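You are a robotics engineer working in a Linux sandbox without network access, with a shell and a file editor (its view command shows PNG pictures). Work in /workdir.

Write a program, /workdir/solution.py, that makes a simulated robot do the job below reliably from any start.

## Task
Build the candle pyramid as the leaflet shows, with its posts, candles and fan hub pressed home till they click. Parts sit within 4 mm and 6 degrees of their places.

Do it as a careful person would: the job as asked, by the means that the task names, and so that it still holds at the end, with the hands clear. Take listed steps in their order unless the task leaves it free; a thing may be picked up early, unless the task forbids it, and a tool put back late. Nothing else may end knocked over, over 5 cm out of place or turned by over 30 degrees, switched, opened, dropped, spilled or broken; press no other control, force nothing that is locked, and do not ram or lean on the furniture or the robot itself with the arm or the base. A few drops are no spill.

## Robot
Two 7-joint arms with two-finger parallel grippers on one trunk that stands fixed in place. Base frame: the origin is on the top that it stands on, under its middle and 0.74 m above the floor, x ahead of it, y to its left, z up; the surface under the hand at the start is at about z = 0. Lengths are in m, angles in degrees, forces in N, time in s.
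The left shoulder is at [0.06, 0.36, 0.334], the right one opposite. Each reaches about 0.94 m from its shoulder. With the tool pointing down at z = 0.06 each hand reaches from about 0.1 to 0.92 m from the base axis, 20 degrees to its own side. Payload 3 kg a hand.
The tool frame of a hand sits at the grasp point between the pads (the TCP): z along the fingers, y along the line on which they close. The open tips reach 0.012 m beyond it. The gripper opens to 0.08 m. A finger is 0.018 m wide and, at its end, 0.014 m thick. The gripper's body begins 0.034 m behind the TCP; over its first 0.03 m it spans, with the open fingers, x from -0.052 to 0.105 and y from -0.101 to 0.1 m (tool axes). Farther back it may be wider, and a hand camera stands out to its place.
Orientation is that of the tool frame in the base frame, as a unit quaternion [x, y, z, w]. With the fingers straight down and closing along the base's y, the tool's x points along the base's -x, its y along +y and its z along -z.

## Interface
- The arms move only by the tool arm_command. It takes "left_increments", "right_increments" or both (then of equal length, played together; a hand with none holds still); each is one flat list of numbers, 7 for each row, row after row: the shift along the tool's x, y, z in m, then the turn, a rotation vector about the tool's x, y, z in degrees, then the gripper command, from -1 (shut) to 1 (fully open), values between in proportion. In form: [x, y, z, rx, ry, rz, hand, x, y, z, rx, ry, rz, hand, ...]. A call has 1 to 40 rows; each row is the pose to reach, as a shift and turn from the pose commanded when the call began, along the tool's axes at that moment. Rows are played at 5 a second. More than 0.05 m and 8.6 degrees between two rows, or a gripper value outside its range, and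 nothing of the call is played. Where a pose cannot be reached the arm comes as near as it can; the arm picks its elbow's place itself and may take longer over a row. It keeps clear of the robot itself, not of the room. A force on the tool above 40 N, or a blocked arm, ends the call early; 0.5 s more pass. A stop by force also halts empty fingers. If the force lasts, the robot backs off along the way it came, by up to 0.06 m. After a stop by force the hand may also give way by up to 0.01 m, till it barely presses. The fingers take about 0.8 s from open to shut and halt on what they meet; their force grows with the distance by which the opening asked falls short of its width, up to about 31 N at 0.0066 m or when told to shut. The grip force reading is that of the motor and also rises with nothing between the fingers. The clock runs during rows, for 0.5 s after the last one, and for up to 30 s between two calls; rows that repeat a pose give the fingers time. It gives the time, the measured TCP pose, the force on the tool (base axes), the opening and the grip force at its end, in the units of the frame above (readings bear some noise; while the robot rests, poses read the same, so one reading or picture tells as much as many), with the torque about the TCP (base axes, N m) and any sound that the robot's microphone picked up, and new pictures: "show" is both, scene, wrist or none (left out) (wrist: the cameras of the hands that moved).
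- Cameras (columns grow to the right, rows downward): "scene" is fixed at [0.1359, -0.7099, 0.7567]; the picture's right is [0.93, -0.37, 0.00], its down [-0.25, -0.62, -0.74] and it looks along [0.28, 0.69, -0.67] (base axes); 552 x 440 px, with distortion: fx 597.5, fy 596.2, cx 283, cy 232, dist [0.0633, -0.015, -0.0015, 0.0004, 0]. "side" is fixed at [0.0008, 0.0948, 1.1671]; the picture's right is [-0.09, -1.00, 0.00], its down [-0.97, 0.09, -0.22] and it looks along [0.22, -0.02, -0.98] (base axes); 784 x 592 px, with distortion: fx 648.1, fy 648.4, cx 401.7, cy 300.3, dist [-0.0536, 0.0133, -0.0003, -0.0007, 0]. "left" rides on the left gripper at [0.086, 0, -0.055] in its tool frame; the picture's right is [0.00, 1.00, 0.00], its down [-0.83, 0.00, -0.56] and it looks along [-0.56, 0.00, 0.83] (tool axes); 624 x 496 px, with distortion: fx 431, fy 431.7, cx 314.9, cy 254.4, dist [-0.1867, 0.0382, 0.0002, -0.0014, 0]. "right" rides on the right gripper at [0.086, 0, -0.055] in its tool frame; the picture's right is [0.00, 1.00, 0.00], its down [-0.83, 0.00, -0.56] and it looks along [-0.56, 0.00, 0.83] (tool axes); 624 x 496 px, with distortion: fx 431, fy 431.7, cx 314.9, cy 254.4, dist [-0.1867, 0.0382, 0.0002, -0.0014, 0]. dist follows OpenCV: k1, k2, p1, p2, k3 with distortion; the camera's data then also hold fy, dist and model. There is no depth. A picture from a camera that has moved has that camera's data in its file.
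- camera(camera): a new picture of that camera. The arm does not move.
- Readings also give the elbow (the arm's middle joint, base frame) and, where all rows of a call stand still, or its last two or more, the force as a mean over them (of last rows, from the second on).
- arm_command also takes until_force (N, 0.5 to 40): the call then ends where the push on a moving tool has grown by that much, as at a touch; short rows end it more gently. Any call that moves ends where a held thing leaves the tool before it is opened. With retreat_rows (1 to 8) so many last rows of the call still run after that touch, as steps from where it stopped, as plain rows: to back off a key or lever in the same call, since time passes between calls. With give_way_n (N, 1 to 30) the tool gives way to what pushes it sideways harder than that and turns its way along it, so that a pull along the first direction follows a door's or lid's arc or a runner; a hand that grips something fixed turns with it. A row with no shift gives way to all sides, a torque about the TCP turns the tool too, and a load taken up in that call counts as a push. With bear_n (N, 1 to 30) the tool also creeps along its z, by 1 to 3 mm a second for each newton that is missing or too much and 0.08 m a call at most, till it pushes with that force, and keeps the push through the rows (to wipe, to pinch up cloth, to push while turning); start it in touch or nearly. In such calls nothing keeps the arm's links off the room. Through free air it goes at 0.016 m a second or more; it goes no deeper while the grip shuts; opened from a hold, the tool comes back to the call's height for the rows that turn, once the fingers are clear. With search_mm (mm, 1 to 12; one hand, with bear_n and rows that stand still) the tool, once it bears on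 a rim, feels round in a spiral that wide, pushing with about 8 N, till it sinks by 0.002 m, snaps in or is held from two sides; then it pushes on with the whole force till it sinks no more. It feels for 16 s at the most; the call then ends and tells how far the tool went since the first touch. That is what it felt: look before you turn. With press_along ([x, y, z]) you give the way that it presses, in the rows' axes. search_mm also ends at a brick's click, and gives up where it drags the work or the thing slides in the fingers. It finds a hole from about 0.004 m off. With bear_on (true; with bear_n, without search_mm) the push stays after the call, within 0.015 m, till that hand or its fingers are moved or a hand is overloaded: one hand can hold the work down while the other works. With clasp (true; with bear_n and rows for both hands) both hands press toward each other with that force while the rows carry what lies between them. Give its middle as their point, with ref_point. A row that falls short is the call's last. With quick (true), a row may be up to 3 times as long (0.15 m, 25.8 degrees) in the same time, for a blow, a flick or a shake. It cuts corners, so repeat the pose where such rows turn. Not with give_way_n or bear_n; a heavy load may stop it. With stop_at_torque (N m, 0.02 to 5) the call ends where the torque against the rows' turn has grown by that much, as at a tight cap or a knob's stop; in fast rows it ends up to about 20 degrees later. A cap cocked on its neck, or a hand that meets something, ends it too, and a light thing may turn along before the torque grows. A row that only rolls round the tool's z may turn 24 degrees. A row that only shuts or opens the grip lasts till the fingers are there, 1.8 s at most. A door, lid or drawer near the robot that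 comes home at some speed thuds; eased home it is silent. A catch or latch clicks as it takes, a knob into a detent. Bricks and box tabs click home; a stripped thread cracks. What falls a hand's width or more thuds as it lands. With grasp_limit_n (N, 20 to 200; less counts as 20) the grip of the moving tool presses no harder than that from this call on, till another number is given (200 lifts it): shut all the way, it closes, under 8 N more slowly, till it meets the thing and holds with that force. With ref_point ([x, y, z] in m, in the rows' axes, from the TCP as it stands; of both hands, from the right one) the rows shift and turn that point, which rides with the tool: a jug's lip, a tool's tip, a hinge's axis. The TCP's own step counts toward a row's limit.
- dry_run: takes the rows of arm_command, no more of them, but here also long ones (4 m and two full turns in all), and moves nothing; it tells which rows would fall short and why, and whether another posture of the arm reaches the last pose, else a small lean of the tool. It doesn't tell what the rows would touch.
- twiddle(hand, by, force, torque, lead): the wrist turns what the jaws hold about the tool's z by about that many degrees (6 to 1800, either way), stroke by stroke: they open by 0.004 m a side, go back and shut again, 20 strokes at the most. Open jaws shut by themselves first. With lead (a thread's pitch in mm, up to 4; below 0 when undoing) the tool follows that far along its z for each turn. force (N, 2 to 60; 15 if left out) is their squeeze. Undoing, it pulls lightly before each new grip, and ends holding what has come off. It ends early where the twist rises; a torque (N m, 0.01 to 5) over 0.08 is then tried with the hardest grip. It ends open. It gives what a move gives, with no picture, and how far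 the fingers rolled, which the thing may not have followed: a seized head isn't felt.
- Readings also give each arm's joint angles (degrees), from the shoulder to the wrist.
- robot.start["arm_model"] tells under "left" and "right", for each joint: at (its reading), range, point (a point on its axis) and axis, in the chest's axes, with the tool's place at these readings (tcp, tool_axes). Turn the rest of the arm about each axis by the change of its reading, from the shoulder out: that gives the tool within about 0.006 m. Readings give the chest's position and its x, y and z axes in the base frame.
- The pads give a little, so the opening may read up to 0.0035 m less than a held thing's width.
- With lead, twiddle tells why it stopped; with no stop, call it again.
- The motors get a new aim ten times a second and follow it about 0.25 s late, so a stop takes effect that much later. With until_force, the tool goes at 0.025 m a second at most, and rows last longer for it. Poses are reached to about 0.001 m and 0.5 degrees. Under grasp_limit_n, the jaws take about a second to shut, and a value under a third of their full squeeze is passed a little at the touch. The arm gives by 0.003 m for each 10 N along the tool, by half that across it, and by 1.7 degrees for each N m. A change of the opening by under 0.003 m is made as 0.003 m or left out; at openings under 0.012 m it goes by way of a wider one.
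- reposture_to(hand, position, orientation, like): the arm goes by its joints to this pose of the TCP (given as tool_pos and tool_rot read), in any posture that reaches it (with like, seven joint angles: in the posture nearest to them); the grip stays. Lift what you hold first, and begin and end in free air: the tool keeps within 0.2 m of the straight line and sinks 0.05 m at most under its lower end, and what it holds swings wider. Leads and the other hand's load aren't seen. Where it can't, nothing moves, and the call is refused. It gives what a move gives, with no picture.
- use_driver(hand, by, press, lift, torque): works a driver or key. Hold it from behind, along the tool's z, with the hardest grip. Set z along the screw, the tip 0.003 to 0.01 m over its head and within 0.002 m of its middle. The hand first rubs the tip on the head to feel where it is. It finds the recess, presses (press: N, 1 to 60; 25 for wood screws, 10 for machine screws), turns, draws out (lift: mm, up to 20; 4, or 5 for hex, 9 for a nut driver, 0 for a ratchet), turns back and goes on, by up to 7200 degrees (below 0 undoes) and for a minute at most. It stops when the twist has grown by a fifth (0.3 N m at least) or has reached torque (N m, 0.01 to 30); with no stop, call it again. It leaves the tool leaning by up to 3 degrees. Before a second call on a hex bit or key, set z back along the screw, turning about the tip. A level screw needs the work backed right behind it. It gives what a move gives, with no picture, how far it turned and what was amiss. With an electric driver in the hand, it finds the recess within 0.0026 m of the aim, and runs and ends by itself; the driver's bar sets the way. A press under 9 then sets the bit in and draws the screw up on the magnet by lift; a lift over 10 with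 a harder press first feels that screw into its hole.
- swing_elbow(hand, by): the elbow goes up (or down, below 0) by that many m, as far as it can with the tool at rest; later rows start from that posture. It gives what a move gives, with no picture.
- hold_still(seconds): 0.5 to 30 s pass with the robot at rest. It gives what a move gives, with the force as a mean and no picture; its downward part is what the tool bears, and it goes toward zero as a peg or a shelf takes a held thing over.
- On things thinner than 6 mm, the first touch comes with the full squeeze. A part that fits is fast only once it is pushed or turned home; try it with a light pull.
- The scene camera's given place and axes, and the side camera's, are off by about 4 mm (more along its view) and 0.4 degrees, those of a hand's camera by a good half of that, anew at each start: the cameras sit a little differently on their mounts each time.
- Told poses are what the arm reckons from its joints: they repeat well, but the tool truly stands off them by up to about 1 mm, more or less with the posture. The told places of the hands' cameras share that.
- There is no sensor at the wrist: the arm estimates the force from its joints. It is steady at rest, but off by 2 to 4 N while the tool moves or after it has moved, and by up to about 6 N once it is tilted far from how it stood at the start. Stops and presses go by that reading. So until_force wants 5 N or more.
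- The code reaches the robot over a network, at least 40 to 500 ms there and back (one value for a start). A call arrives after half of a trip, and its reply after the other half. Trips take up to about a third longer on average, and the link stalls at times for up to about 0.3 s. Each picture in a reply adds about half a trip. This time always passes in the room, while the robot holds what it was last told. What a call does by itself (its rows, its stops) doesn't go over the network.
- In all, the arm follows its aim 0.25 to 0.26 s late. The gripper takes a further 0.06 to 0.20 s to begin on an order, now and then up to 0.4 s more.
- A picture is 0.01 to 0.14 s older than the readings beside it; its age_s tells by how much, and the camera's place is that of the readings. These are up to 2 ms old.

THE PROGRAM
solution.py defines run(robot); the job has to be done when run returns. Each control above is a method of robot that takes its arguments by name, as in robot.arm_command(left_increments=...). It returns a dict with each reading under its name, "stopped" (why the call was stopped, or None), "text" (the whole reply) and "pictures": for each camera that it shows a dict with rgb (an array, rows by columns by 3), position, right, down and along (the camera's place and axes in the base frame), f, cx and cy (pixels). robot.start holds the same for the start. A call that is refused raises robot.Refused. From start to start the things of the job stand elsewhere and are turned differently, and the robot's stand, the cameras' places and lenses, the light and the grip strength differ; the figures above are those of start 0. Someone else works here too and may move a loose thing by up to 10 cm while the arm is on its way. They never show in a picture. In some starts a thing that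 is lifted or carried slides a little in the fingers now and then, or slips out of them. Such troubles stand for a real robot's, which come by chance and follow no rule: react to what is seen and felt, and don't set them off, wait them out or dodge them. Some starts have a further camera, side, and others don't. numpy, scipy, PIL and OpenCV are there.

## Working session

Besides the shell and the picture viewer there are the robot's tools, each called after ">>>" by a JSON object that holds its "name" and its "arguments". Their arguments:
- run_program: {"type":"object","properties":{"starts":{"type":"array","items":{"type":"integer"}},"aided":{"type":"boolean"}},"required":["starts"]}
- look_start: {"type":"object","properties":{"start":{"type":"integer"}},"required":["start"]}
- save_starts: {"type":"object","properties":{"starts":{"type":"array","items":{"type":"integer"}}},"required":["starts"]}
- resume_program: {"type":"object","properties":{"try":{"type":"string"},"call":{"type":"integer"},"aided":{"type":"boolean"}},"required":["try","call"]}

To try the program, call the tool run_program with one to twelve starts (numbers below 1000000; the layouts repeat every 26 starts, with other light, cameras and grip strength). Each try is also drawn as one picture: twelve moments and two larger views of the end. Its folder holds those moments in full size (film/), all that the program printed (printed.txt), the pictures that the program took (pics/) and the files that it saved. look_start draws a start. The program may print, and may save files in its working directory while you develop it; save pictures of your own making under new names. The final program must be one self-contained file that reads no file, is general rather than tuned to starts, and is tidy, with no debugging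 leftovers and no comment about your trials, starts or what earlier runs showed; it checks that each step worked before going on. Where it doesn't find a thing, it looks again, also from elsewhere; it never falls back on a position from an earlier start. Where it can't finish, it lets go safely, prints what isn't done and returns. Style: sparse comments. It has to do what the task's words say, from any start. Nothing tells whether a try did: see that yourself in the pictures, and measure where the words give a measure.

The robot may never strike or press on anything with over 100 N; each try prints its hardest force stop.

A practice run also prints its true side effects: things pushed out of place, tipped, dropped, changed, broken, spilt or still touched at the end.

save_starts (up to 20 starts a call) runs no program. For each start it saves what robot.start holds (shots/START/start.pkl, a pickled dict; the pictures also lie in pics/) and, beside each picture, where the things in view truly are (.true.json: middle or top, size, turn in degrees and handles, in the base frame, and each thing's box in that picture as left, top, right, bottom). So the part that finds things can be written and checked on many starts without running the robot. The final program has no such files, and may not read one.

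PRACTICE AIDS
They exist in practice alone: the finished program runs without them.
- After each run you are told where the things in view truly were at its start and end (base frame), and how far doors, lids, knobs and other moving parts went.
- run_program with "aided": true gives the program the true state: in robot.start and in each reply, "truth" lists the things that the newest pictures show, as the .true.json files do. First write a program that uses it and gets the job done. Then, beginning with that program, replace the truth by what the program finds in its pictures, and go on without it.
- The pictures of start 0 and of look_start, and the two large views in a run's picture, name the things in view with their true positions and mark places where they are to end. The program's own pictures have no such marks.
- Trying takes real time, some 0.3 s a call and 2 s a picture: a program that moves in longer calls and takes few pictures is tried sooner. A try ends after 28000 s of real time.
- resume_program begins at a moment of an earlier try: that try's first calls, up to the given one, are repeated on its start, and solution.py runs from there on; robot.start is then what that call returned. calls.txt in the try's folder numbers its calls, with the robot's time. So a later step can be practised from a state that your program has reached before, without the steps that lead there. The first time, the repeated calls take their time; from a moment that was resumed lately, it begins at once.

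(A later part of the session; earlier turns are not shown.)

View /workdir/v/m.png

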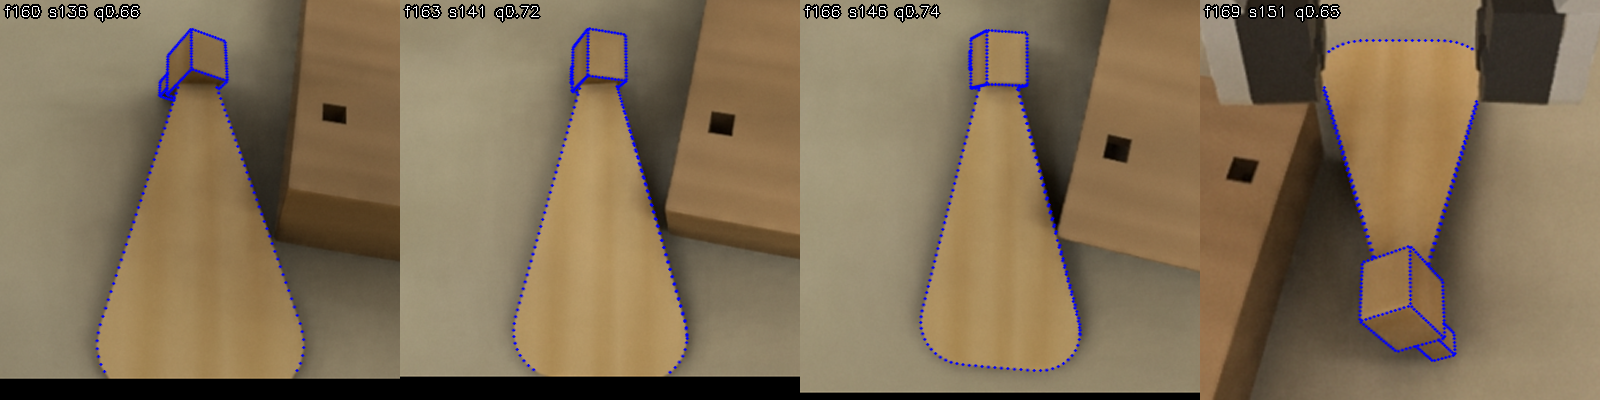

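```bash
cd /workdir && wc -l src/*.py dev/hooks.py
```

```text
  199 src/a_geom.py
  108 src/b_shapes.py
  257 src/c_vision.py
   76 src/d_search.py
  107 src/e_chain.py
  117 src/f_room.py
  198 src/g_arm.py
  136 src/h_survey.py
  250 src/i_plan.py
  133 src/j_see.py
  225 src/k_work.py
  102 dev/hooks.py
 1908 total
```

```bash
cd /workdir && cat src/a_geom.py src/b_shapes.py src/e_chain.py
```

```text
"""Builds the candle pyramid: turntable, posts, bridge, candles, hub and vanes, in the leaflet's order."""
import contextlib
import heapq
import itertools
from dataclasses import dataclass, field
from functools import cached_property, lru_cache

import cv2
import numpy as np
from scipy import ndimage
from scipy.optimize import linear_sum_assignment
from scipy.spatial import ConvexHull, cKDTree
from scipy.spatial.transform import Rotation

MM = 1e-3
HANDS = ("left", "right")
UP = np.array([0.0, 0.0, 1.0])


class Setback(Exception):
    """A step did not work out; it may be tried again."""


# ---------------------------------------------------------------- rigid motions

def shift(x=0.0, y=0.0, z=0.0):
    pose = np.eye(4)
    pose[:3, 3] = x, y, z
    return pose


def rigid(rotation, position=(0, 0, 0)):
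    pose = shift(*position)
    pose[:3, :3] = rotation
    return pose


def turn(axis, degrees):
    return rigid(Rotation.from_euler(axis, degrees, degrees=True).as_matrix())


def from_twist(twist):
    return rigid(Rotation.from_rotvec(twist[3:]).as_matrix(), twist[:3])


def to_twist(pose):
    return np.r_[pose[:3, 3], Rotation.from_matrix(pose[:3, :3]).as_rotvec()]


def inv(pose):
    return np.linalg.inv(pose)


def apply(pose, points):
    return np.asarray(points) @ pose[:3, :3].T + pose[:3, 3]


def dot(a, b):
    return np.einsum("...i,...i", a, b)


def norm(vectors):
    return np.sqrt(dot(vectors, vectors))


def unit(vectors):
    vectors = np.asarray(vectors, float)
    return vectors / np.maximum(norm(vectors), 1e-12)[..., None]


def apart(a, b):
    """Distance in metres and angle in degrees between two poses."""
    twist = to_twist(inv(a) @ b)
    return norm(twist[:3]), np.degrees(norm(twist[3:]))


def tilt_of(pose):
    return np.degrees(np.arccos(np.clip(pose[2, 2], -1, 1)))


def bearing(vector):
    return np.degrees(np.arctan2(vector[1], vector[0]))


def righted(pose, pivot=(0, 0, 0)):
    """The pose after the least turn about one of its own points that sets its z upright."""
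    axis = unit(np.cross(pose[:3, 2], UP)) * np.radians(tilt_of(pose))
    rotation = Rotation.from_rotvec(axis).as_matrix() @ pose[:3, :3]
    return rigid(rotation, apply(pose, pivot) - rotation @ np.asarray(pivot, float))


# ---------------------------------------------------------------- shapes

def circle(radius, sides, x=0.0, y=0.0, phase=0.0):
    angles = np.radians(phase) + np.arange(sides) * 2 * np.pi / sides
    return np.c_[x + radius * np.cos(angles), y + radius * np.sin(angles)]


def level(outline, z):
    return np.c_[outline, np.full(len(outline), float(z))]


def oblong(x0, x1, y0, y1):
    return np.array([(x0, y0), (x1, y0), (x1, y1), (x0, y1)], float)


class Shape:
    """A body drawn in millimetres: edges for fitting, convex solids for hiding, a skin for clearance."""

    def __init__(self, spacing=1.5, grain=3.0):
        self.spacing, self.grain = spacing * MM, grain * MM
        self.edge_rows, self.hulls, self.skin_rows = [], [], []

    def edge(self, a, b, normal_a, normal_b, paint):
        count = max(1, round(norm(b - a) / self.spacing))
        for k in range(count):
            point = a + (b - a) * (k + 0.5) / count
            self.edge_rows.append(np.r_[point, (b - a) / count, normal_a, normal_b, PAINTS.index(paint)])

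    def cover(self, a, b, c, d, paint):
        along, across = (np.linspace(0, 1, 2 + int(max(norm(p - q), norm(r - s)) / self.grain * 1.5))
                         for p, q, r, s in ((a, b, c, d), (a, d, b, c)))
        s, t = (grid.reshape(-1, 1) for grid in np.meshgrid(along, across))
        self.skin_rows.append(level((a + s * (b - a)) * (1 - t) + (d + s * (c - d)) * t, PAINTS.index(paint)))

    def loft(self, rings, paint):
        rings = np.array(rings) * MM
        closed = np.concatenate([rings[:1] * 0 + rings[0].mean(0), rings, rings[:1] * 0 + rings[-1].mean(0)])
        after = np.roll(closed, -1, axis=1)
        normals = unit(np.cross(after[1:] - closed[:-1], closed[1:] - after[:-1]))
        for i, j in np.ndindex(normals.shape[:2]):
            self.cover(closed[i, j], after[i, j], after[i + 1, j], closed[i + 1, j], paint)
            if i > 0:
                self.edge(closed[i, j], after[i, j], normals[i - 1, j], normals[i, j], paint)
            if 0 < i < len(normals) - 1 and normals[i, j - 1] @ normals[i, j] < 0.9999:
                self.edge(closed[i, j], closed[i + 1, j], normals[i, j - 1], normals[i, j], paint)
        for low, high in zip(rings, rings[1:]):
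            if norm(low.mean(0) - high.mean(0)) > 1e-6:
                self.hulls.append(np.r_[low, high])
        return self

    def lathe(self, profile, paint, sides=20, x=0.0, y=0.0):
        return self.loft([level(circle(r, sides, x, y), z) for r, z in profile], paint)

    def prism(self, outline, z0, z1, paint, pose=np.eye(4)):
        return self.loft([apply(pose, level(outline, z)) for z in (z0, z1)], paint)

    def mark(self, outline, z, paint):
        """A patch of another colour on an upward face, such as the mouth of a hole."""
        ring = level(outline, z) * MM
        self.skin_rows.append(level(0.75 * ring + 0.25 * ring.mean(0), PAINTS.index(paint)))
        for a, b in zip(ring, np.roll(ring, -1, axis=0)):
            self.edge(a, b, UP, unit(np.cross(b - a, UP)) * 1e-3 - UP, paint)
        return self

    def join(self, other, pose):
        rows, turned = np.array(other.edge_rows), pose[:3, :3].T
        self.edge_rows += list(np.c_[apply(pose, rows[:, :3]), rows[:, 3:12] @ np.kron(np.eye(3), turned), rows[:, 12]])
        self.hulls += [apply(pose, hull) for hull in other.hulls]
        return self

    @cached_property
    def edges(self):
        rows = np.array(self.edge_rows)
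        return rows[:, 0:3], rows[:, 3:6], rows[:, 6:9], rows[:, 9:12], rows[:, 12].astype(int)

    @cached_property
    def planes(self):
        solids = [np.unique(ConvexHull(points).equations.round(6), axis=0) for points in self.hulls]
        return np.vstack(solids), np.cumsum([0] + [len(solid) for solid in solids[:-1]])

    @cached_property
    def corners(self):
        return np.vstack(self.hulls)

    @cached_property
    def middle(self):
        return (self.corners.min(0) + self.corners.max(0)) / 2

    @cached_property
    def radius(self):
        return norm(self.corners - self.middle).max()

    @cached_property
    def skin(self):
        points = np.r_[self.corners, np.vstack(self.skin_rows)[:, :3]]
        return points[np.unique(np.floor(points / self.grain), axis=0, return_index=True)[1]]

    def hides(self, eye, points, swell):
        """Which lines of sight from the eye to the points pass through the body, grown by swell."""
        hidden = shaded(np.r_[self.middle, self.radius + swell][None], eye, points)
        if hidden.any():
            planes, starts = self.planes
            slope = (points[hidden] - eye) @ planes[:, :3].T + 1e-12
            passage = (swell - planes[:, :3] @ eye - planes[:, 3]) / slope
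            enter = np.maximum.reduceat(np.where(slope < 0, passage, 0), starts, axis=1)
            leave = np.minimum.reduceat(np.where(slope > 0, passage, 1), starts, axis=1)
            hidden[hidden] = (np.maximum(enter, 0) < np.minimum(leave, 1)).any(1)
        return hidden


# log(red / green) and log(green / blue) of each material less those of the table, and their spreads
COLOURS = {"pine": (0.135, 0.21, 0.04, 0.07), "walnut": (0.265, 0.1, 0.055, 0.065), "red": (0.64, -0.08, 0.2, 0.09),
           "green": (-0.42, 0.1, 0.16, 0.14), "white": (-0.025, -0.1, 0.018, 0.035), "brass": (0.1, 0.56, 0.08, 0.13),
           "table": (0, 0, 0.015, 0.022), "shade": (0.04, 0.075, 0.018, 0.03), "floor": (0.025, -0.055, 0.013, 0.025)}
PAINTS = (*COLOURS, "dark", "any")
POST_HOLES = circle(60, 3, phase=90)
CANDLE_HOLES = circle(82, 3, phase=30)
HUB_HEIGHT = 0.1895
HUB_SLOTS = [turn("z", 60 * k) @ shift(23 * MM, 0, 18 * MM) for k in range(6)]
HOLDER_SLOTS = [turn("z", side) @ shift(18 * MM, y * MM, 24 * MM) for side in (90, -90) for y in (-70, 0, 70)]
STORES = {"post": ("rack", [shift(x, 0, 0.01) for x in (-0.05, 0, 0.05)]), "vane": ("holder", HOLDER_SLOTS),
          "candle": ("rack", [shift(x, -0.05, 0.01) for x in (-0.05, 0, 0.05)]),
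          "turntable": ("rack", [shift(0, 0.08, 0.004)])}


def base_shape():
    shape = Shape(2.5, 6).lathe([(100.6, 0), (101.7, 3.5), (101.7, 18.3), (100.9, 20.7), (99.5, 22)], "walnut", 80)
    for x, y in POST_HOLES:
        shape.mark(circle(5, 24, x, y), 22, "dark")
    for x, y in CANDLE_HOLES:
        shape.mark(circle(8.3, 32, x, y), 22.4, "dark").mark(circle(16.1, 48, x, y), 22.4, "brass")
    return shape.mark(circle(4.3, 16), 22.3, "dark").mark(circle(8, 24), 22.3, "any")


def turntable_shape():
    shape = Shape().lathe([(2.2, 0), (3, 1), (3, 22)], "any", 12).lathe([(44, 22), (44, 26)], "white", 64)
    shape.lathe([(6.5, 26), (6.5, 124)], "walnut", 16).lathe([(2.9, 124), (2.9, 198.5), (2, 200)], "any", 12)
    for x, y in circle(28, 3):
        shape.lathe([(11.5, 32), (1.5, 86)], "green", 12, x, y)
    return shape


def post_shape():
    return Shape().lathe([(2.8, 0), (4, 1.2), (4, 12), (7.9, 12), (7.9, 24.5), (5.4, 28), (7.8, 34), (6.5, 42.5),
                          (6.5, 107.5), (7.8, 115), (5.4, 120), (7.9, 125), (7.9, 137), (3, 137), (3, 147.3),
                          (1.8, 148.8)], "pine", 16)


def candle_shape():
    return Shape().lathe([(5.8, 0), (7, 1.5), (7, 68.5), (2, 78)], "red", 16)


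def bridge_shape():
    shape = Shape().prism(circle(17, 12), 8, 22, "walnut").mark(circle(3.8, 20), 20.3, "dark")
    arm = np.array([(0, -12), (65.5, -9.7), (70.5, -6), (70.5, 6), (65.5, 9.7), (0, 12)])
    for x, y in POST_HOLES:
        shape.prism(arm, 0, 8, "walnut", turn("z", bearing((x, y)))).mark(circle(3.5, 16, x, y), 6.8, "any")
    return shape


def hub_shape():
    shape = Shape().prism(circle(35.8, 6, phase=30), 0, 18, "red")
    for k in range(6):
        shape.mark(apply(turn("z", 60 * k), level(oblong(19.9, 26.1, -3.1, 3.1), 0))[:, :2], 17.1, "dark")
    return shape.lathe([(7, 18), (7, 37.7), (3.2, 42), (4.9, 47), (1.1, 54)], "any", 16)


def vane_shape():
    shape = Shape(1.0, 2).prism(oblong(-5, 9.9, -6, 6), 0, 15, "pine")
    shape.prism(oblong(-2.9, 2.9, -2.9, 2.9), -11.5, 0, "pine")
    angles = np.radians(np.linspace(0, 103, 7))
    half = np.r_[np.c_[80 + 12 * np.cos(angles), 11.5 + 12 * np.sin(angles)], [(9.9, 5.4)]]
    shape.spacing = 2 * MM
    return shape.prism(np.r_[half[::-1] * (1, -1), half], -1.3, 1.3, "pine", shift(z=8) @ turn("x", 30))


def rack_shape():
    return Shape(4, 6).prism(oblong(-74, 74, -74, 124), 0, 22, "pine").mark(circle(3.6, 16, 0, 80), 22, "dark")


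def holder_shape():
    shape = Shape(3, 4).prism(oblong(-95, 95, -28, 28), 0, 24, "pine")
    for slot in HOLDER_SLOTS:
        shape.mark(oblong(-2.9, 2.9, -2.9, 2.9) + slot[:2, 3] / MM, 24, "dark")
    return shape


def leaflet_shape():
    return Shape(8, 10).loft([level(oblong(-212, 212, y, y + 2), z) for y, z in ((0, 3), (150, 260))], "white")


def mast_shape():
    shape = Shape(50, 8).lathe([(50, 0), (50, 80)], "any").prism(oblong(-110, 75, -24, 24), 80, 110, "any")
    return shape.loft([level(circle(23, 12, x), z) for x, z in ((0, 110), (-165, 900))], "any")


SHAPES = {"base": base_shape(), "turntable": turntable_shape(), "post": post_shape(), "candle": candle_shape(),
          "bridge": bridge_shape(), "hub": hub_shape(), "vane": vane_shape(), "rack": rack_shape(),
          "holder": holder_shape(), "leaflet": leaflet_shape(), "mast": mast_shape()}


def hand_boxes(opening):
    """The hand's half on the tool's +y side as boxes (x0, x1, y0, y1, z0, z1) in millimetres, the finger first."""
    gap = opening / 2 / MM
    return np.array([(-8.8, 8.8, gap, gap + 14.5, -23, 11.5), (-10.5, 10.5, gap + 4, gap + 30, -34, -23),
                     (-21, 21, -101, 101, -110, -34), (-52, -20, -17, 17, -82, -43), (73, 113, -22, 22, -85, -46),
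                     (20, 90, -12, 12, -102, -64), (-47, 47, -88, 88, -160, -108)])


@lru_cache(maxsize=None)
def fingers_shape(millimetres):
    shape = Shape(50, 50)
    for (x0, x1, y0, y1, z0, z1), side in itertools.product(hand_boxes(millimetres * MM)[:2], (0, 180)):
        shape.loft([apply(turn("z", side), level(oblong(x0 - k, x1 + k, y0, y1 + 8 * k), z))
                    for z, k in ((z0, 2), (z1, 0))], "any")
    return shape


# ---------------------------------------------------------------- arm geometry

def crossing(axis):
    x, y, z = axis
    return np.array([(0, -z, y), (z, 0, -x), (-y, x, 0)])


def spin(axis, angles):
    cross, angles = crossing(axis), np.asarray(angles)[..., None, None]
    return np.eye(3) + np.sin(angles) * cross + (1 - np.cos(angles)) * (cross @ cross)


def times(matrices, vectors):
    return (matrices @ vectors[..., None])[..., 0]


def angle_about(axis, u, v):
    return np.arctan2(dot(u, v @ crossing(axis)), dot(u, v) - (u @ axis) * (v @ axis))


def angles_for(axis, u, v, product):
    """The two turns of u about the axis that give it this dot product with v; NaN where there are none."""
    with np.errstate(invalid="ignore", divide="ignore"):
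        half = np.arccos((product - (u @ axis) * (v @ axis)) / norm(u @ crossing(axis)) / norm(v @ crossing(axis)))
    return angle_about(axis, u, v)[..., None] + half[..., None] * (1, -1)


class Chain:
    """Kinematics of a seven-joint arm whose joints 1 to 3 meet at the shoulder and 5 and 6 at the wrist."""

    def __init__(self, start, hand):
        model, chest = start["arm_model"][hand], rigid(np.transpose(start["chest axes"]), start["chest position"])
        self.zero, self.limits = np.radians(model["at"]), np.radians(model["range"])
        self.limits[3, 0], self.limits[5, 1] = np.radians([14, 138])  # neither stretched out nor folded on the forearm
        self.points, self.axes = apply(chest, model["point"]), unit(model["axis"] @ chest[:3, :3].T)
        self.tcp = chest @ rigid(Rotation.from_matrix(np.transpose(model["tool_axes"])).as_matrix(), model["tcp"])
        _, shoulder, upper, elbow, wrist, _, head = self.points
        across, hinge, forward = *self.axes[[1, 3]], self.tcp[:3, 2]
        inward = self.axes[5] * (-1 if hand == "left" else 1)
        forearm = wrist + self.axes[4] * (self.axes[4] @ (elbow - wrist))
        foot = shoulder * (1, 1, 0)
        balls = [(0, foot + (x, y, 0.03), 0.068) for x in (0, -0.09) for y in (-0.03, 0.03)]
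        balls += [(0, foot + (0, 0, z), 0.064) for z in (0.09, 0.14, 0.19, 0.25)]
        balls += [(1, shoulder + k * across, 0.062) for k in (-0.07, 0, 0.07)]
        balls += [(2, shoulder + k * (upper - shoulder), 0.065) for k in (0.3, 0.55, 0.8)]
        balls += [(3, elbow + k * hinge, 0.06) for k in (-0.05, 0.05)]
        balls += [(4, forearm + k * (wrist - forearm), 0.06) for k in (0.15, 0.35, 0.5)]
        balls += [(5, forearm + k * (wrist - forearm) + 0.09 * k * inward, 0.05) for k in (0.55, 0.7, 0.85)]
        balls += [(5, wrist + k * inward, 0.055) for k in (0, 0.04, 0.08)]
        balls += [(6, head + (k + (wrist - head) @ forward) * forward, 0.05) for k in (-0.015, 0.025, 0.06)]
        self.links, self.centres, self.radii = map(np.array, zip(*balls))

    def frames(self, joints):
        frames = [np.broadcast_to(np.eye(4), (*joints.shape[:-1], 4, 4))]
        for axis, point, angle in zip(self.axes, self.points, np.moveaxis(joints - self.zero, -1, 0)):
            step = frames[0].copy()
            step[..., :3, :3] = spin(axis, angle)
            step[..., :3, 3] = point - step[..., :3, :3] @ point
            frames.append(frames[-1] @ step)
        return np.stack(frames, -3)

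    def tool(self, joints):
        return self.frames(joints)[..., 7, :, :] @ self.tcp

    def balls(self, joints):
        frames = self.frames(joints)[..., self.links, :, :]
        return times(frames[..., :3, :3], self.centres) + frames[..., :3, 3]

    def postures(self, poses, step=6):
        """All postures for each pose, with the last joint taken in steps of so many degrees; NaN if out of reach."""
        a1, a2, a3, a4, a5, a6, a7 = self.axes
        _, shoulder, _, elbow, wrist, _, head = self.points
        motion = np.reshape(poses, (-1, 1, 4, 4)) @ inv(self.tcp)
        d7 = np.arange(*self.limits[6], np.radians(step)) - self.zero[6]
        link = motion[..., :3, :3] @ spin(a7, -d7)
        back = shoulder - motion[..., :3, 3] - motion[..., :3, :3] @ head - link @ (wrist - head)
        u, v = wrist - elbow, shoulder - elbow
        d4 = angles_for(a4, u, v, (u @ u + v @ v - dot(back, back)) / 2)[..., 1]
        p, r = times(link.swapaxes(-1, -2), back), spin(a4, -d4) @ v - u
        d6 = angles_for(a6, p, a5, r @ a5)
        d5 = angle_about(a5, times(spin(a6, d6), p[:, :, None]), r[:, :, None])
        ball = link[:, :, None] @ spin(a6, -d6) @ spin(a5, -d5) @ spin(a4, -d4)[:, :, None]
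        d2 = angles_for(a2, a3, a1, ball @ a3 @ a1)
        d1 = angle_about(a1, spin(a2, d2) @ a3, (ball @ a3)[..., None, :])
        d3 = angle_about(a3, (a1 @ ball)[..., None, :], a1 @ spin(a2, d2))
        joints = np.stack(np.broadcast_arrays(d1, d2, d3, d4[..., None, None], d5[..., None], d6[..., None],
                                              d7[:, None, None]), -1) + self.zero
        middle = self.limits.mean(1)
        joints = (joints - middle + np.pi) % (2 * np.pi) - np.pi + middle
        first = np.abs(joints[..., 0, 2:3]) < np.abs(joints[..., 1, 2:3])
        return np.where(first, joints[..., 0, :], joints[..., 1, :]).reshape(len(motion), -1, 7)

    def strain(self, joints):
        """How awkward postures are; infinite beyond the joints' ranges."""
        spare = np.degrees(np.minimum(joints - self.limits[:, 0], self.limits[:, 1] - joints))
        cost = (joints - np.radians([0, 0, 0, 110, 0, 60, -20])) ** 2 @ (0.05, 0.03, 0.6, 0.05, 0.25, 0.12, 0.03)
        cost += (np.maximum(0, 1 - spare / 22) ** 2).sum(-1) * 2
        cost += (np.maximum(0, np.degrees(joints[..., :2]) - 45) ** 2).sum(-1) / 250
        return np.where(spare.min(-1) > 3, cost, np.inf)

    def nearest(self, pose, joints):
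        """The easy posture for the pose that lies nearest to the given one, or None."""
        options = self.postures(pose, 1)[0]
        cost = np.nan_to_num(((options - joints) ** 2).sum(1)) + 0.3 * self.strain(options)
        return options[cost.argmin()] if np.isfinite(cost.min()) else None
```

```bash
cd /workdir && cat src/f_room.py src/g_arm.py
```

```text
# ---------------------------------------------------------------- what is where

TALLEST = 0.28  # the height that the arms keep over whatever has not been seen or made out


@dataclass(eq=False)
class Thing:
    kind: str
    pose: np.ndarray
    seat: "Thing" = None
    done: bool = False
    lost: bool = False
    tried: list = field(default_factory=list)  # tool poses in which it has been taken or put

    @property
    def shape(self):
        return SHAPES[self.kind]

    @property
    def skin(self):
        return apply(self.pose, self.shape.skin)

    @property
    def middle(self):
        return apply(self.pose, self.shape.middle)

    def rides_on(self, other):
        return self is other or self.seat is not None and self.seat.rides_on(other)

    def missed(self, how="is not where it was"):
        self.lost = True
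        return Setback(f"the {self.kind} {how}")


def box_gaps(points, opening, radii=0.0):
    """The distance from each of the hand's boxes to the nearest of some points given in the tool's frame."""
    boxes, (x, y, z) = hand_boxes(opening).T[..., None] * MM, points.T
    dx, dy, dz = (np.maximum(low - v, v - high) for low, high, v in zip(boxes[::2], boxes[1::2], (x, np.abs(y), z)))
    outside = np.sqrt(np.maximum(dx, 0) ** 2 + np.maximum(dy, 0) ** 2 + np.maximum(dz, 0) ** 2)
    return (outside + np.minimum(np.maximum(np.maximum(dx, dy), dz), 0) - radii).min(1, initial=0.025)


class Obstacles:
    """Everything that one arm has to keep clear of, as points and balls."""

    def __init__(self, arm, without=(), other_joints=None):
        room, self.chain = arm.room, arm.chain
        self.floor, self.other = room.floor, arm.other.body(other_joints)
        points = np.vstack([room.fence] + [thing.skin for thing in room.things if thing not in (*without, arm.load)])
        self.tree = cKDTree(points)
        self.near = lru_cache(None)(lambda x, y: points[norm(points[:, :2] - (x / 10, y / 10)) < 0.28].T.copy())
        own = self.chain.links == 0
        self.balls = np.r_[self.other, np.c_[self.chain.centres[own], self.chain.radii[own]]]

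    def hand_gaps(self, pose, opening):
        """The room left round the fingers and round the rest of the hand."""
        heights = hand_boxes(opening).reshape(-1, 3, 2) * MM * np.c_[[pose[2, 0], -abs(pose[2, 1]), pose[2, 2]]]
        gaps = pose[2, 3] + heights.min(2).sum(1) - self.floor
        if gaps.min() > -0.003:
            x, y, z = local = pose[:3, :3].T @ (self.near(*(pose[:2, 3] * 10).round()) - pose[:3, 3:])
            points = local[:, (np.abs(x - 0.03) < 0.11) & (np.abs(y) < 0.126) & (np.abs(z + 0.074) < 0.111)].T
            gaps = np.min([gaps, box_gaps(points, opening),
                           box_gaps(apply(inv(pose), self.balls[:, :3]), opening, self.balls[:, 3])], axis=0)
        return gaps[:2].min(), gaps[2:].min()

    def load_gap(self, shape, pose):
        points = apply(pose, shape.skin[::3])
        return min(self.tree.query(points, distance_upper_bound=0.035)[0].min(), points[:, 2].min() - self.floor)

    def link_gaps(self, joints):
        """The room left round the arm's links, for any number of postures."""
        balls, radii, links = self.chain.balls(joints), self.chain.radii, self.chain.links
        outer, inner = links >= 3, links <= 1
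        gaps = np.minimum(self.tree.query(balls[:, outer], distance_upper_bound=0.11)[0], balls[:, outer, 2] - self.floor)
        gaps = np.minimum(gaps, (norm(balls[:, outer, None] - self.other[:, :3]) - self.other[:, 3] - 0.02).min(-1))
        gaps = np.minimum(gaps, (norm(balls[:, outer, None] - balls[:, None, inner]) - radii[inner]).min(-1))
        return (gaps - radii[outer]).min(-1)


class Room:
    def __init__(self, robot):
        self.robot, self.reply = robot, robot.start
        self.things, self.floor, self.fence, self.bare = [Thing("mast", np.eye(4))], TALLEST, *np.zeros((2, 0, 3))
        self.arms = [Arm(self, hand) for hand in HANDS]

    def all(self, *kinds):
        return [thing for thing in self.things if thing.kind in kinds]

    def the(self, kind):
        return next(iter(self.all(kind)), None)

    def move(self, thing, pose):
        """Notes a new pose of a thing and of all that is plugged into it."""
        for child in self.things:
            if child.seat is thing:
                self.move(child, pose @ inv(thing.pose) @ child.pose)
        thing.pose = pose

    def family(self, thing):
        """A thing and all that is plugged into it, except for what spins freely."""
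        children = [child for child in self.things if thing and child.seat is thing and child.kind != "turntable"]
        return [thing] + [member for child in children for member in self.family(child)]

    def blockers(self, thing):
        family = self.family(thing)
        return [(other.shape, other.pose) for other in self.things if other not in family]

    def compound(self, thing):
        """The shape of a thing's family, in the thing's frame."""
        family, shape = self.family(thing), Shape()
        if len(family) == 1:
            return thing.shape
        for member in family:
            shape.join(member.shape, inv(thing.pose) @ member.pose)
        return shape


# ---------------------------------------------------------------- moving an arm

WIDE = 0.08
PARKED = np.radians([-50, -25, 0, 125, 0, 80, -20])
SWEEP = np.array([0.6, 0.6, 0.5, 0.5, 0.3, 0.3, 0.15])  # how far a radian of each joint moves the hand


def floats(values):
    return [float(value) for value in np.ravel(values)]


def shortest_way(nodes, clear):
    """The shortest chain of clear legs from the first posture to the second, by way of any of the others."""
    lengths = norm((np.array(nodes)[:, None] - nodes) * SWEEP) + 0.15 * (1 - np.eye(len(nodes)))
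    queue, reached = [(0.0, 0.0, [0])], set()
    while queue:
        _, length, way = heapq.heappop(queue)
        if way[-1] in reached or len(way) > 1 and not clear(nodes[way[-2]], nodes[way[-1]]):
            continue
        if way[-1] == 1:
            return [nodes[k] for k in way[1:]]
        reached.add(way[-1])
        for k, total in enumerate(length + lengths[way[-1]]):
            heapq.heappush(queue, (total + lengths[k, 1], total, [*way, k]))
    return None


class Arm:
    def __init__(self, room, hand):
        self.room, self.hand, self.side = room, hand, 1 if hand == "left" else -1
        self.chain, self.lens = Chain(room.reply, hand), Lens()
        self.aim, self.opening = self.measured, WIDE
        self.load, self.hold, self.anchor, self.hold_seen = None, None, None, False
        self.errand, self.failures, self.clicked, self.base_views = None, 0, False, []

    @property
    def other(self):
        return self.room.arms[self is self.room.arms[0]]

    def reading(self, name):
        return np.array(self.room.reply[f"{self.hand}_{name}"], float)

    @property
    def measured(self):
        return rigid(Rotation.from_quat(self.reading("tool_rot")).as_matrix(), self.reading("tool_pos"))

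    @property
    def joints(self):
        return np.radians(self.reading("joint angles"))

    def body(self, joints=None):
        """The arm and its hand as balls: x, y, z and radius."""
        joints = self.joints if joints is None else joints
        hand = apply(self.chain.tool(joints), [(0, -0.065, -0.07), (0, 0.065, -0.07), (0, 0, -0.04), (0.07, 0, -0.07)])
        return np.r_[np.c_[self.chain.balls(joints), self.chain.radii], np.c_[hand, np.full(4, 0.055)]]

    def snap(self):
        shot = Shot(self.room.robot.camera(camera=self.hand)["pictures"][self.hand], self.lens)
        shot.blockers = [(fingers_shape(round(float(self.reading("gripper_width")) / MM)), shot.tool)]
        shot.balls = np.r_[self.body()[np.flatnonzero(self.chain.links <= 4)], self.other.body()]
        if self.load:
            self.load.pose = shot.tool @ self.hold
        return shot

    def play(self, poses, **options):
        """Sends one row for each pose; tells whether all of them were played."""
        twists = np.array([to_twist(inv(self.aim) @ pose) for pose in poses])
        rows = np.c_[twists[:, :3], np.degrees(twists[:, 3:]), np.full(len(poses), 2 * self.opening / WIDE - 1)]
        self.room.reply = self.room.robot.arm_command(**{f"{self.hand}_increments": floats(rows)}, **options)
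        stopped = bool(self.room.reply["stopped"])
        self.clicked |= any(sound in str(self.room.reply.get("heard")) for sound in ("snap", "click"))
        self.aim = self.measured if stopped else poses[-1]
        return not stopped

    def glide(self, *goals, speed=0.15, rest=0, **options):
        """Moves along straight lines through the goals; tells whether the tool got there."""
        poses = []
        for start, goal in zip((self.aim, *goals), goals):
            distance, angle = apart(start, goal)
            count = int(max(distance / speed * 5, angle / 7)) + 1
            poses += [start @ from_twist(to_twist(inv(start) @ goal) * k / count) for k in range(1, count + 1)]
        poses += poses[-1:] * rest
        return all(self.play(poses[k:k + 40], **options) for k in range(0, len(poses), 40)) and self.arrived()

    def rise_to(self, height, speed=0.06):
        self.glide(shift(z=height - self.aim[2, 3]) @ self.aim, speed=speed)

    def arrived(self):
        distance, angle = apart(self.aim, self.measured)
        if distance < 0.012 and angle < 3:
            return True
        self.aim = self.measured
        return False

    def grip(self, opening):
        self.opening = opening
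        self.play([self.aim])
        return float(self.reading("gripper_width"))

    def gap(self, obstacles, joints):
        """The room left round arm, hand and load in each of the postures."""
        gaps = obstacles.link_gaps(joints)
        for k, pose in enumerate(self.chain.tool(joints)):
            gaps[k] = min(gaps[k], *obstacles.hand_gaps(pose, float(self.reading("gripper_width"))))
            if self.load:
                gaps[k] = min(gaps[k], obstacles.load_gap(self.load.shape, pose @ self.hold))
        return gaps

    def route(self, goal):
        """Postures that lead to the goal, as far clear of everything as can be had; None if there are none."""
        obstacles, ends, rng = Obstacles(self), np.array([self.joints, goal]), np.random.default_rng(0)
        end_gaps, end_poses = self.gap(obstacles, ends), self.chain.tool(ends)
        end_gaps = np.minimum(0.7 * end_gaps, end_gaps - MM)
        nodes = [*ends] + [np.r_[q[0], np.radians([-15, 0, 105, 0, 80]), q[6]] for q in (*ends, ends.mean(0))]
        for end, pose in zip(ends, end_poses):
            away = [shift(z=lift) @ pose for lift in (0.04, 0.1, 0.2, 0.3)] + [pose @ shift(z=-0.07)]
            nodes += [node for step in away if (node := self.chain.nearest(step, end)) is not None]

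        def clear(a, b):
            path = np.linspace(a, b, 3 + int(np.abs(a - b) @ SWEEP / (0.008 + margin)))
            leads = norm(self.chain.tool(path)[:, None, :3, 3] - end_poses[:, :3, 3])
            wanted = np.minimum(end_gaps + 5 * margin * leads, margin).min(1)
            return all(self.gap(obstacles, path[k:k + 1])[0] > wanted[k] for k in rng.permutation(len(path)))

        for margin in (0.022, 0.012, 0.006):
            if route := shortest_way(nodes, clear):
                return route
            scattered = rng.choice(nodes, 120) + rng.normal(size=(120, 7)) * rng.uniform(0.05, 0.5, (120, 1))
            scattered = scattered[np.isfinite(self.chain.strain(scattered))]
            nodes += list(scattered[self.gap(obstacles, scattered) > 0.02][:30])
        return None

    def reposture(self, pose, joints):
        self.room.reply = self.room.robot.reposture_to(
            hand=self.hand, position=floats(pose[:3, 3]), like=floats(np.degrees(joints)),
            orientation=floats(Rotation.from_matrix(pose[:3, :3]).as_quat()))
        self.aim = self.measured if self.room.reply["stopped"] else pose
        return not self.room.reply["stopped"] and self.arrived()

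    def swing(self, pose, joints, splits=3):
        """Moves the joints straight to a posture, in legs short enough for the tool to stay near a straight line."""
        path = np.linspace(self.joints, joints, 9)
        way = self.chain.tool(path)
        places = way[:, :3, 3]
        astray, sag = norm(places - np.linspace(*places[::8], 9)).max(), places[::8, 2].min() - places[:, 2].min()
        if astray < 0.15 and sag < 0.03:
            with contextlib.suppress(self.room.robot.Refused):
                return self.reposture(pose, joints)
        if splits:
            return self.swing(way[4], path[4], splits - 1) and self.swing(pose, joints, splits - 1)
        return self.glide(way[4], pose)

    def travel(self, pose, joints=None):
        """Takes the tool to a pose through free air, in the posture nearest to the given one."""
        goal = self.chain.nearest(pose, self.joints if joints is None else joints)
        route = goal is not None and self.route(goal)
        if not route:
            raise Setback(f"the {self.hand} arm found no way to {pose[:3, 3].round(2)}")
        for target, node in zip([*map(self.chain.tool, route[:-1]), pose], route):
            before = self.aim, self.joints
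            if not self.swing(target, node):
                self.swing(*before)
                raise Setback(f"the {self.hand} arm was held up on its way to {pose[:3, 3].round(2)}")

    def park(self):
        if norm(self.chain.tool(PARKED)[:3, 3] - self.measured[:3, 3]) > 0.03:
            self.travel(self.chain.tool(PARKED), PARKED)

    def vantages(self, target, distance, slants=(0, 20, 35), unlike=(), rolled=False, thing=None):
        """Tool poses and postures from which the camera sees a point, the handy ones first."""
        cameras = shift(*target) @ np.array([turn("ZYZ", (heading, 180 + slant, roll)) for slant in slants
                                             for heading in range(0, 360, 45 if slant else 360)
                                             for roll in range(0, 360, 30)]) @ shift(z=-distance) @ turn("x", -5)
        poses, sights, obstacles = cameras @ inv(MOUNT), unit(cameras[:, :3, 3] - target), Obstacles(self)
        postures = self.chain.postures(poses, 10)
        costs = self.chain.strain(postures) + 0.15 * np.nan_to_num(norm(postures - self.joints))
        costs += 2 * (1 - sights[:, 2:])
        for shot in unlike:
            costs += 3 * np.exp(-(norm(sights - unit(shot.eye - target)) / 0.4) ** 2)[:, None]
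            costs += rolled * 0.6 * (cameras[:, :3, 0] @ shot.pose[:3, 0])[:, None]
        for k in np.argsort(costs.min(1))[:np.isfinite(costs.min(1)).sum()]:
            joints, eye = postures[k, costs[k].argmin()], cameras[k][:3, 3]
            balls = np.r_[np.c_[self.chain.balls(joints), self.chain.radii][self.chain.links <= 4], obstacles.other]
            near = target + level(circle(0.025, 6), 0)
            hidden = shaded(balls, eye, near)
            for shape, pose in self.room.blockers(thing):
                hidden |= shape.hides(apply(inv(pose), eye), apply(inv(pose), near + 0.02 * sights[k]), 0)
            if hidden.mean() < 0.4 and self.gap(obstacles, joints[None])[0] > 0.024:
                yield poses[k], joints

    def look_at(self, target, distance, **options):
        for pose, joints in itertools.islice(self.vantages(np.array(target), distance, **options), 4):
            with contextlib.suppress(Setback):
                self.travel(pose, joints)
                return self.snap()
        return None
```

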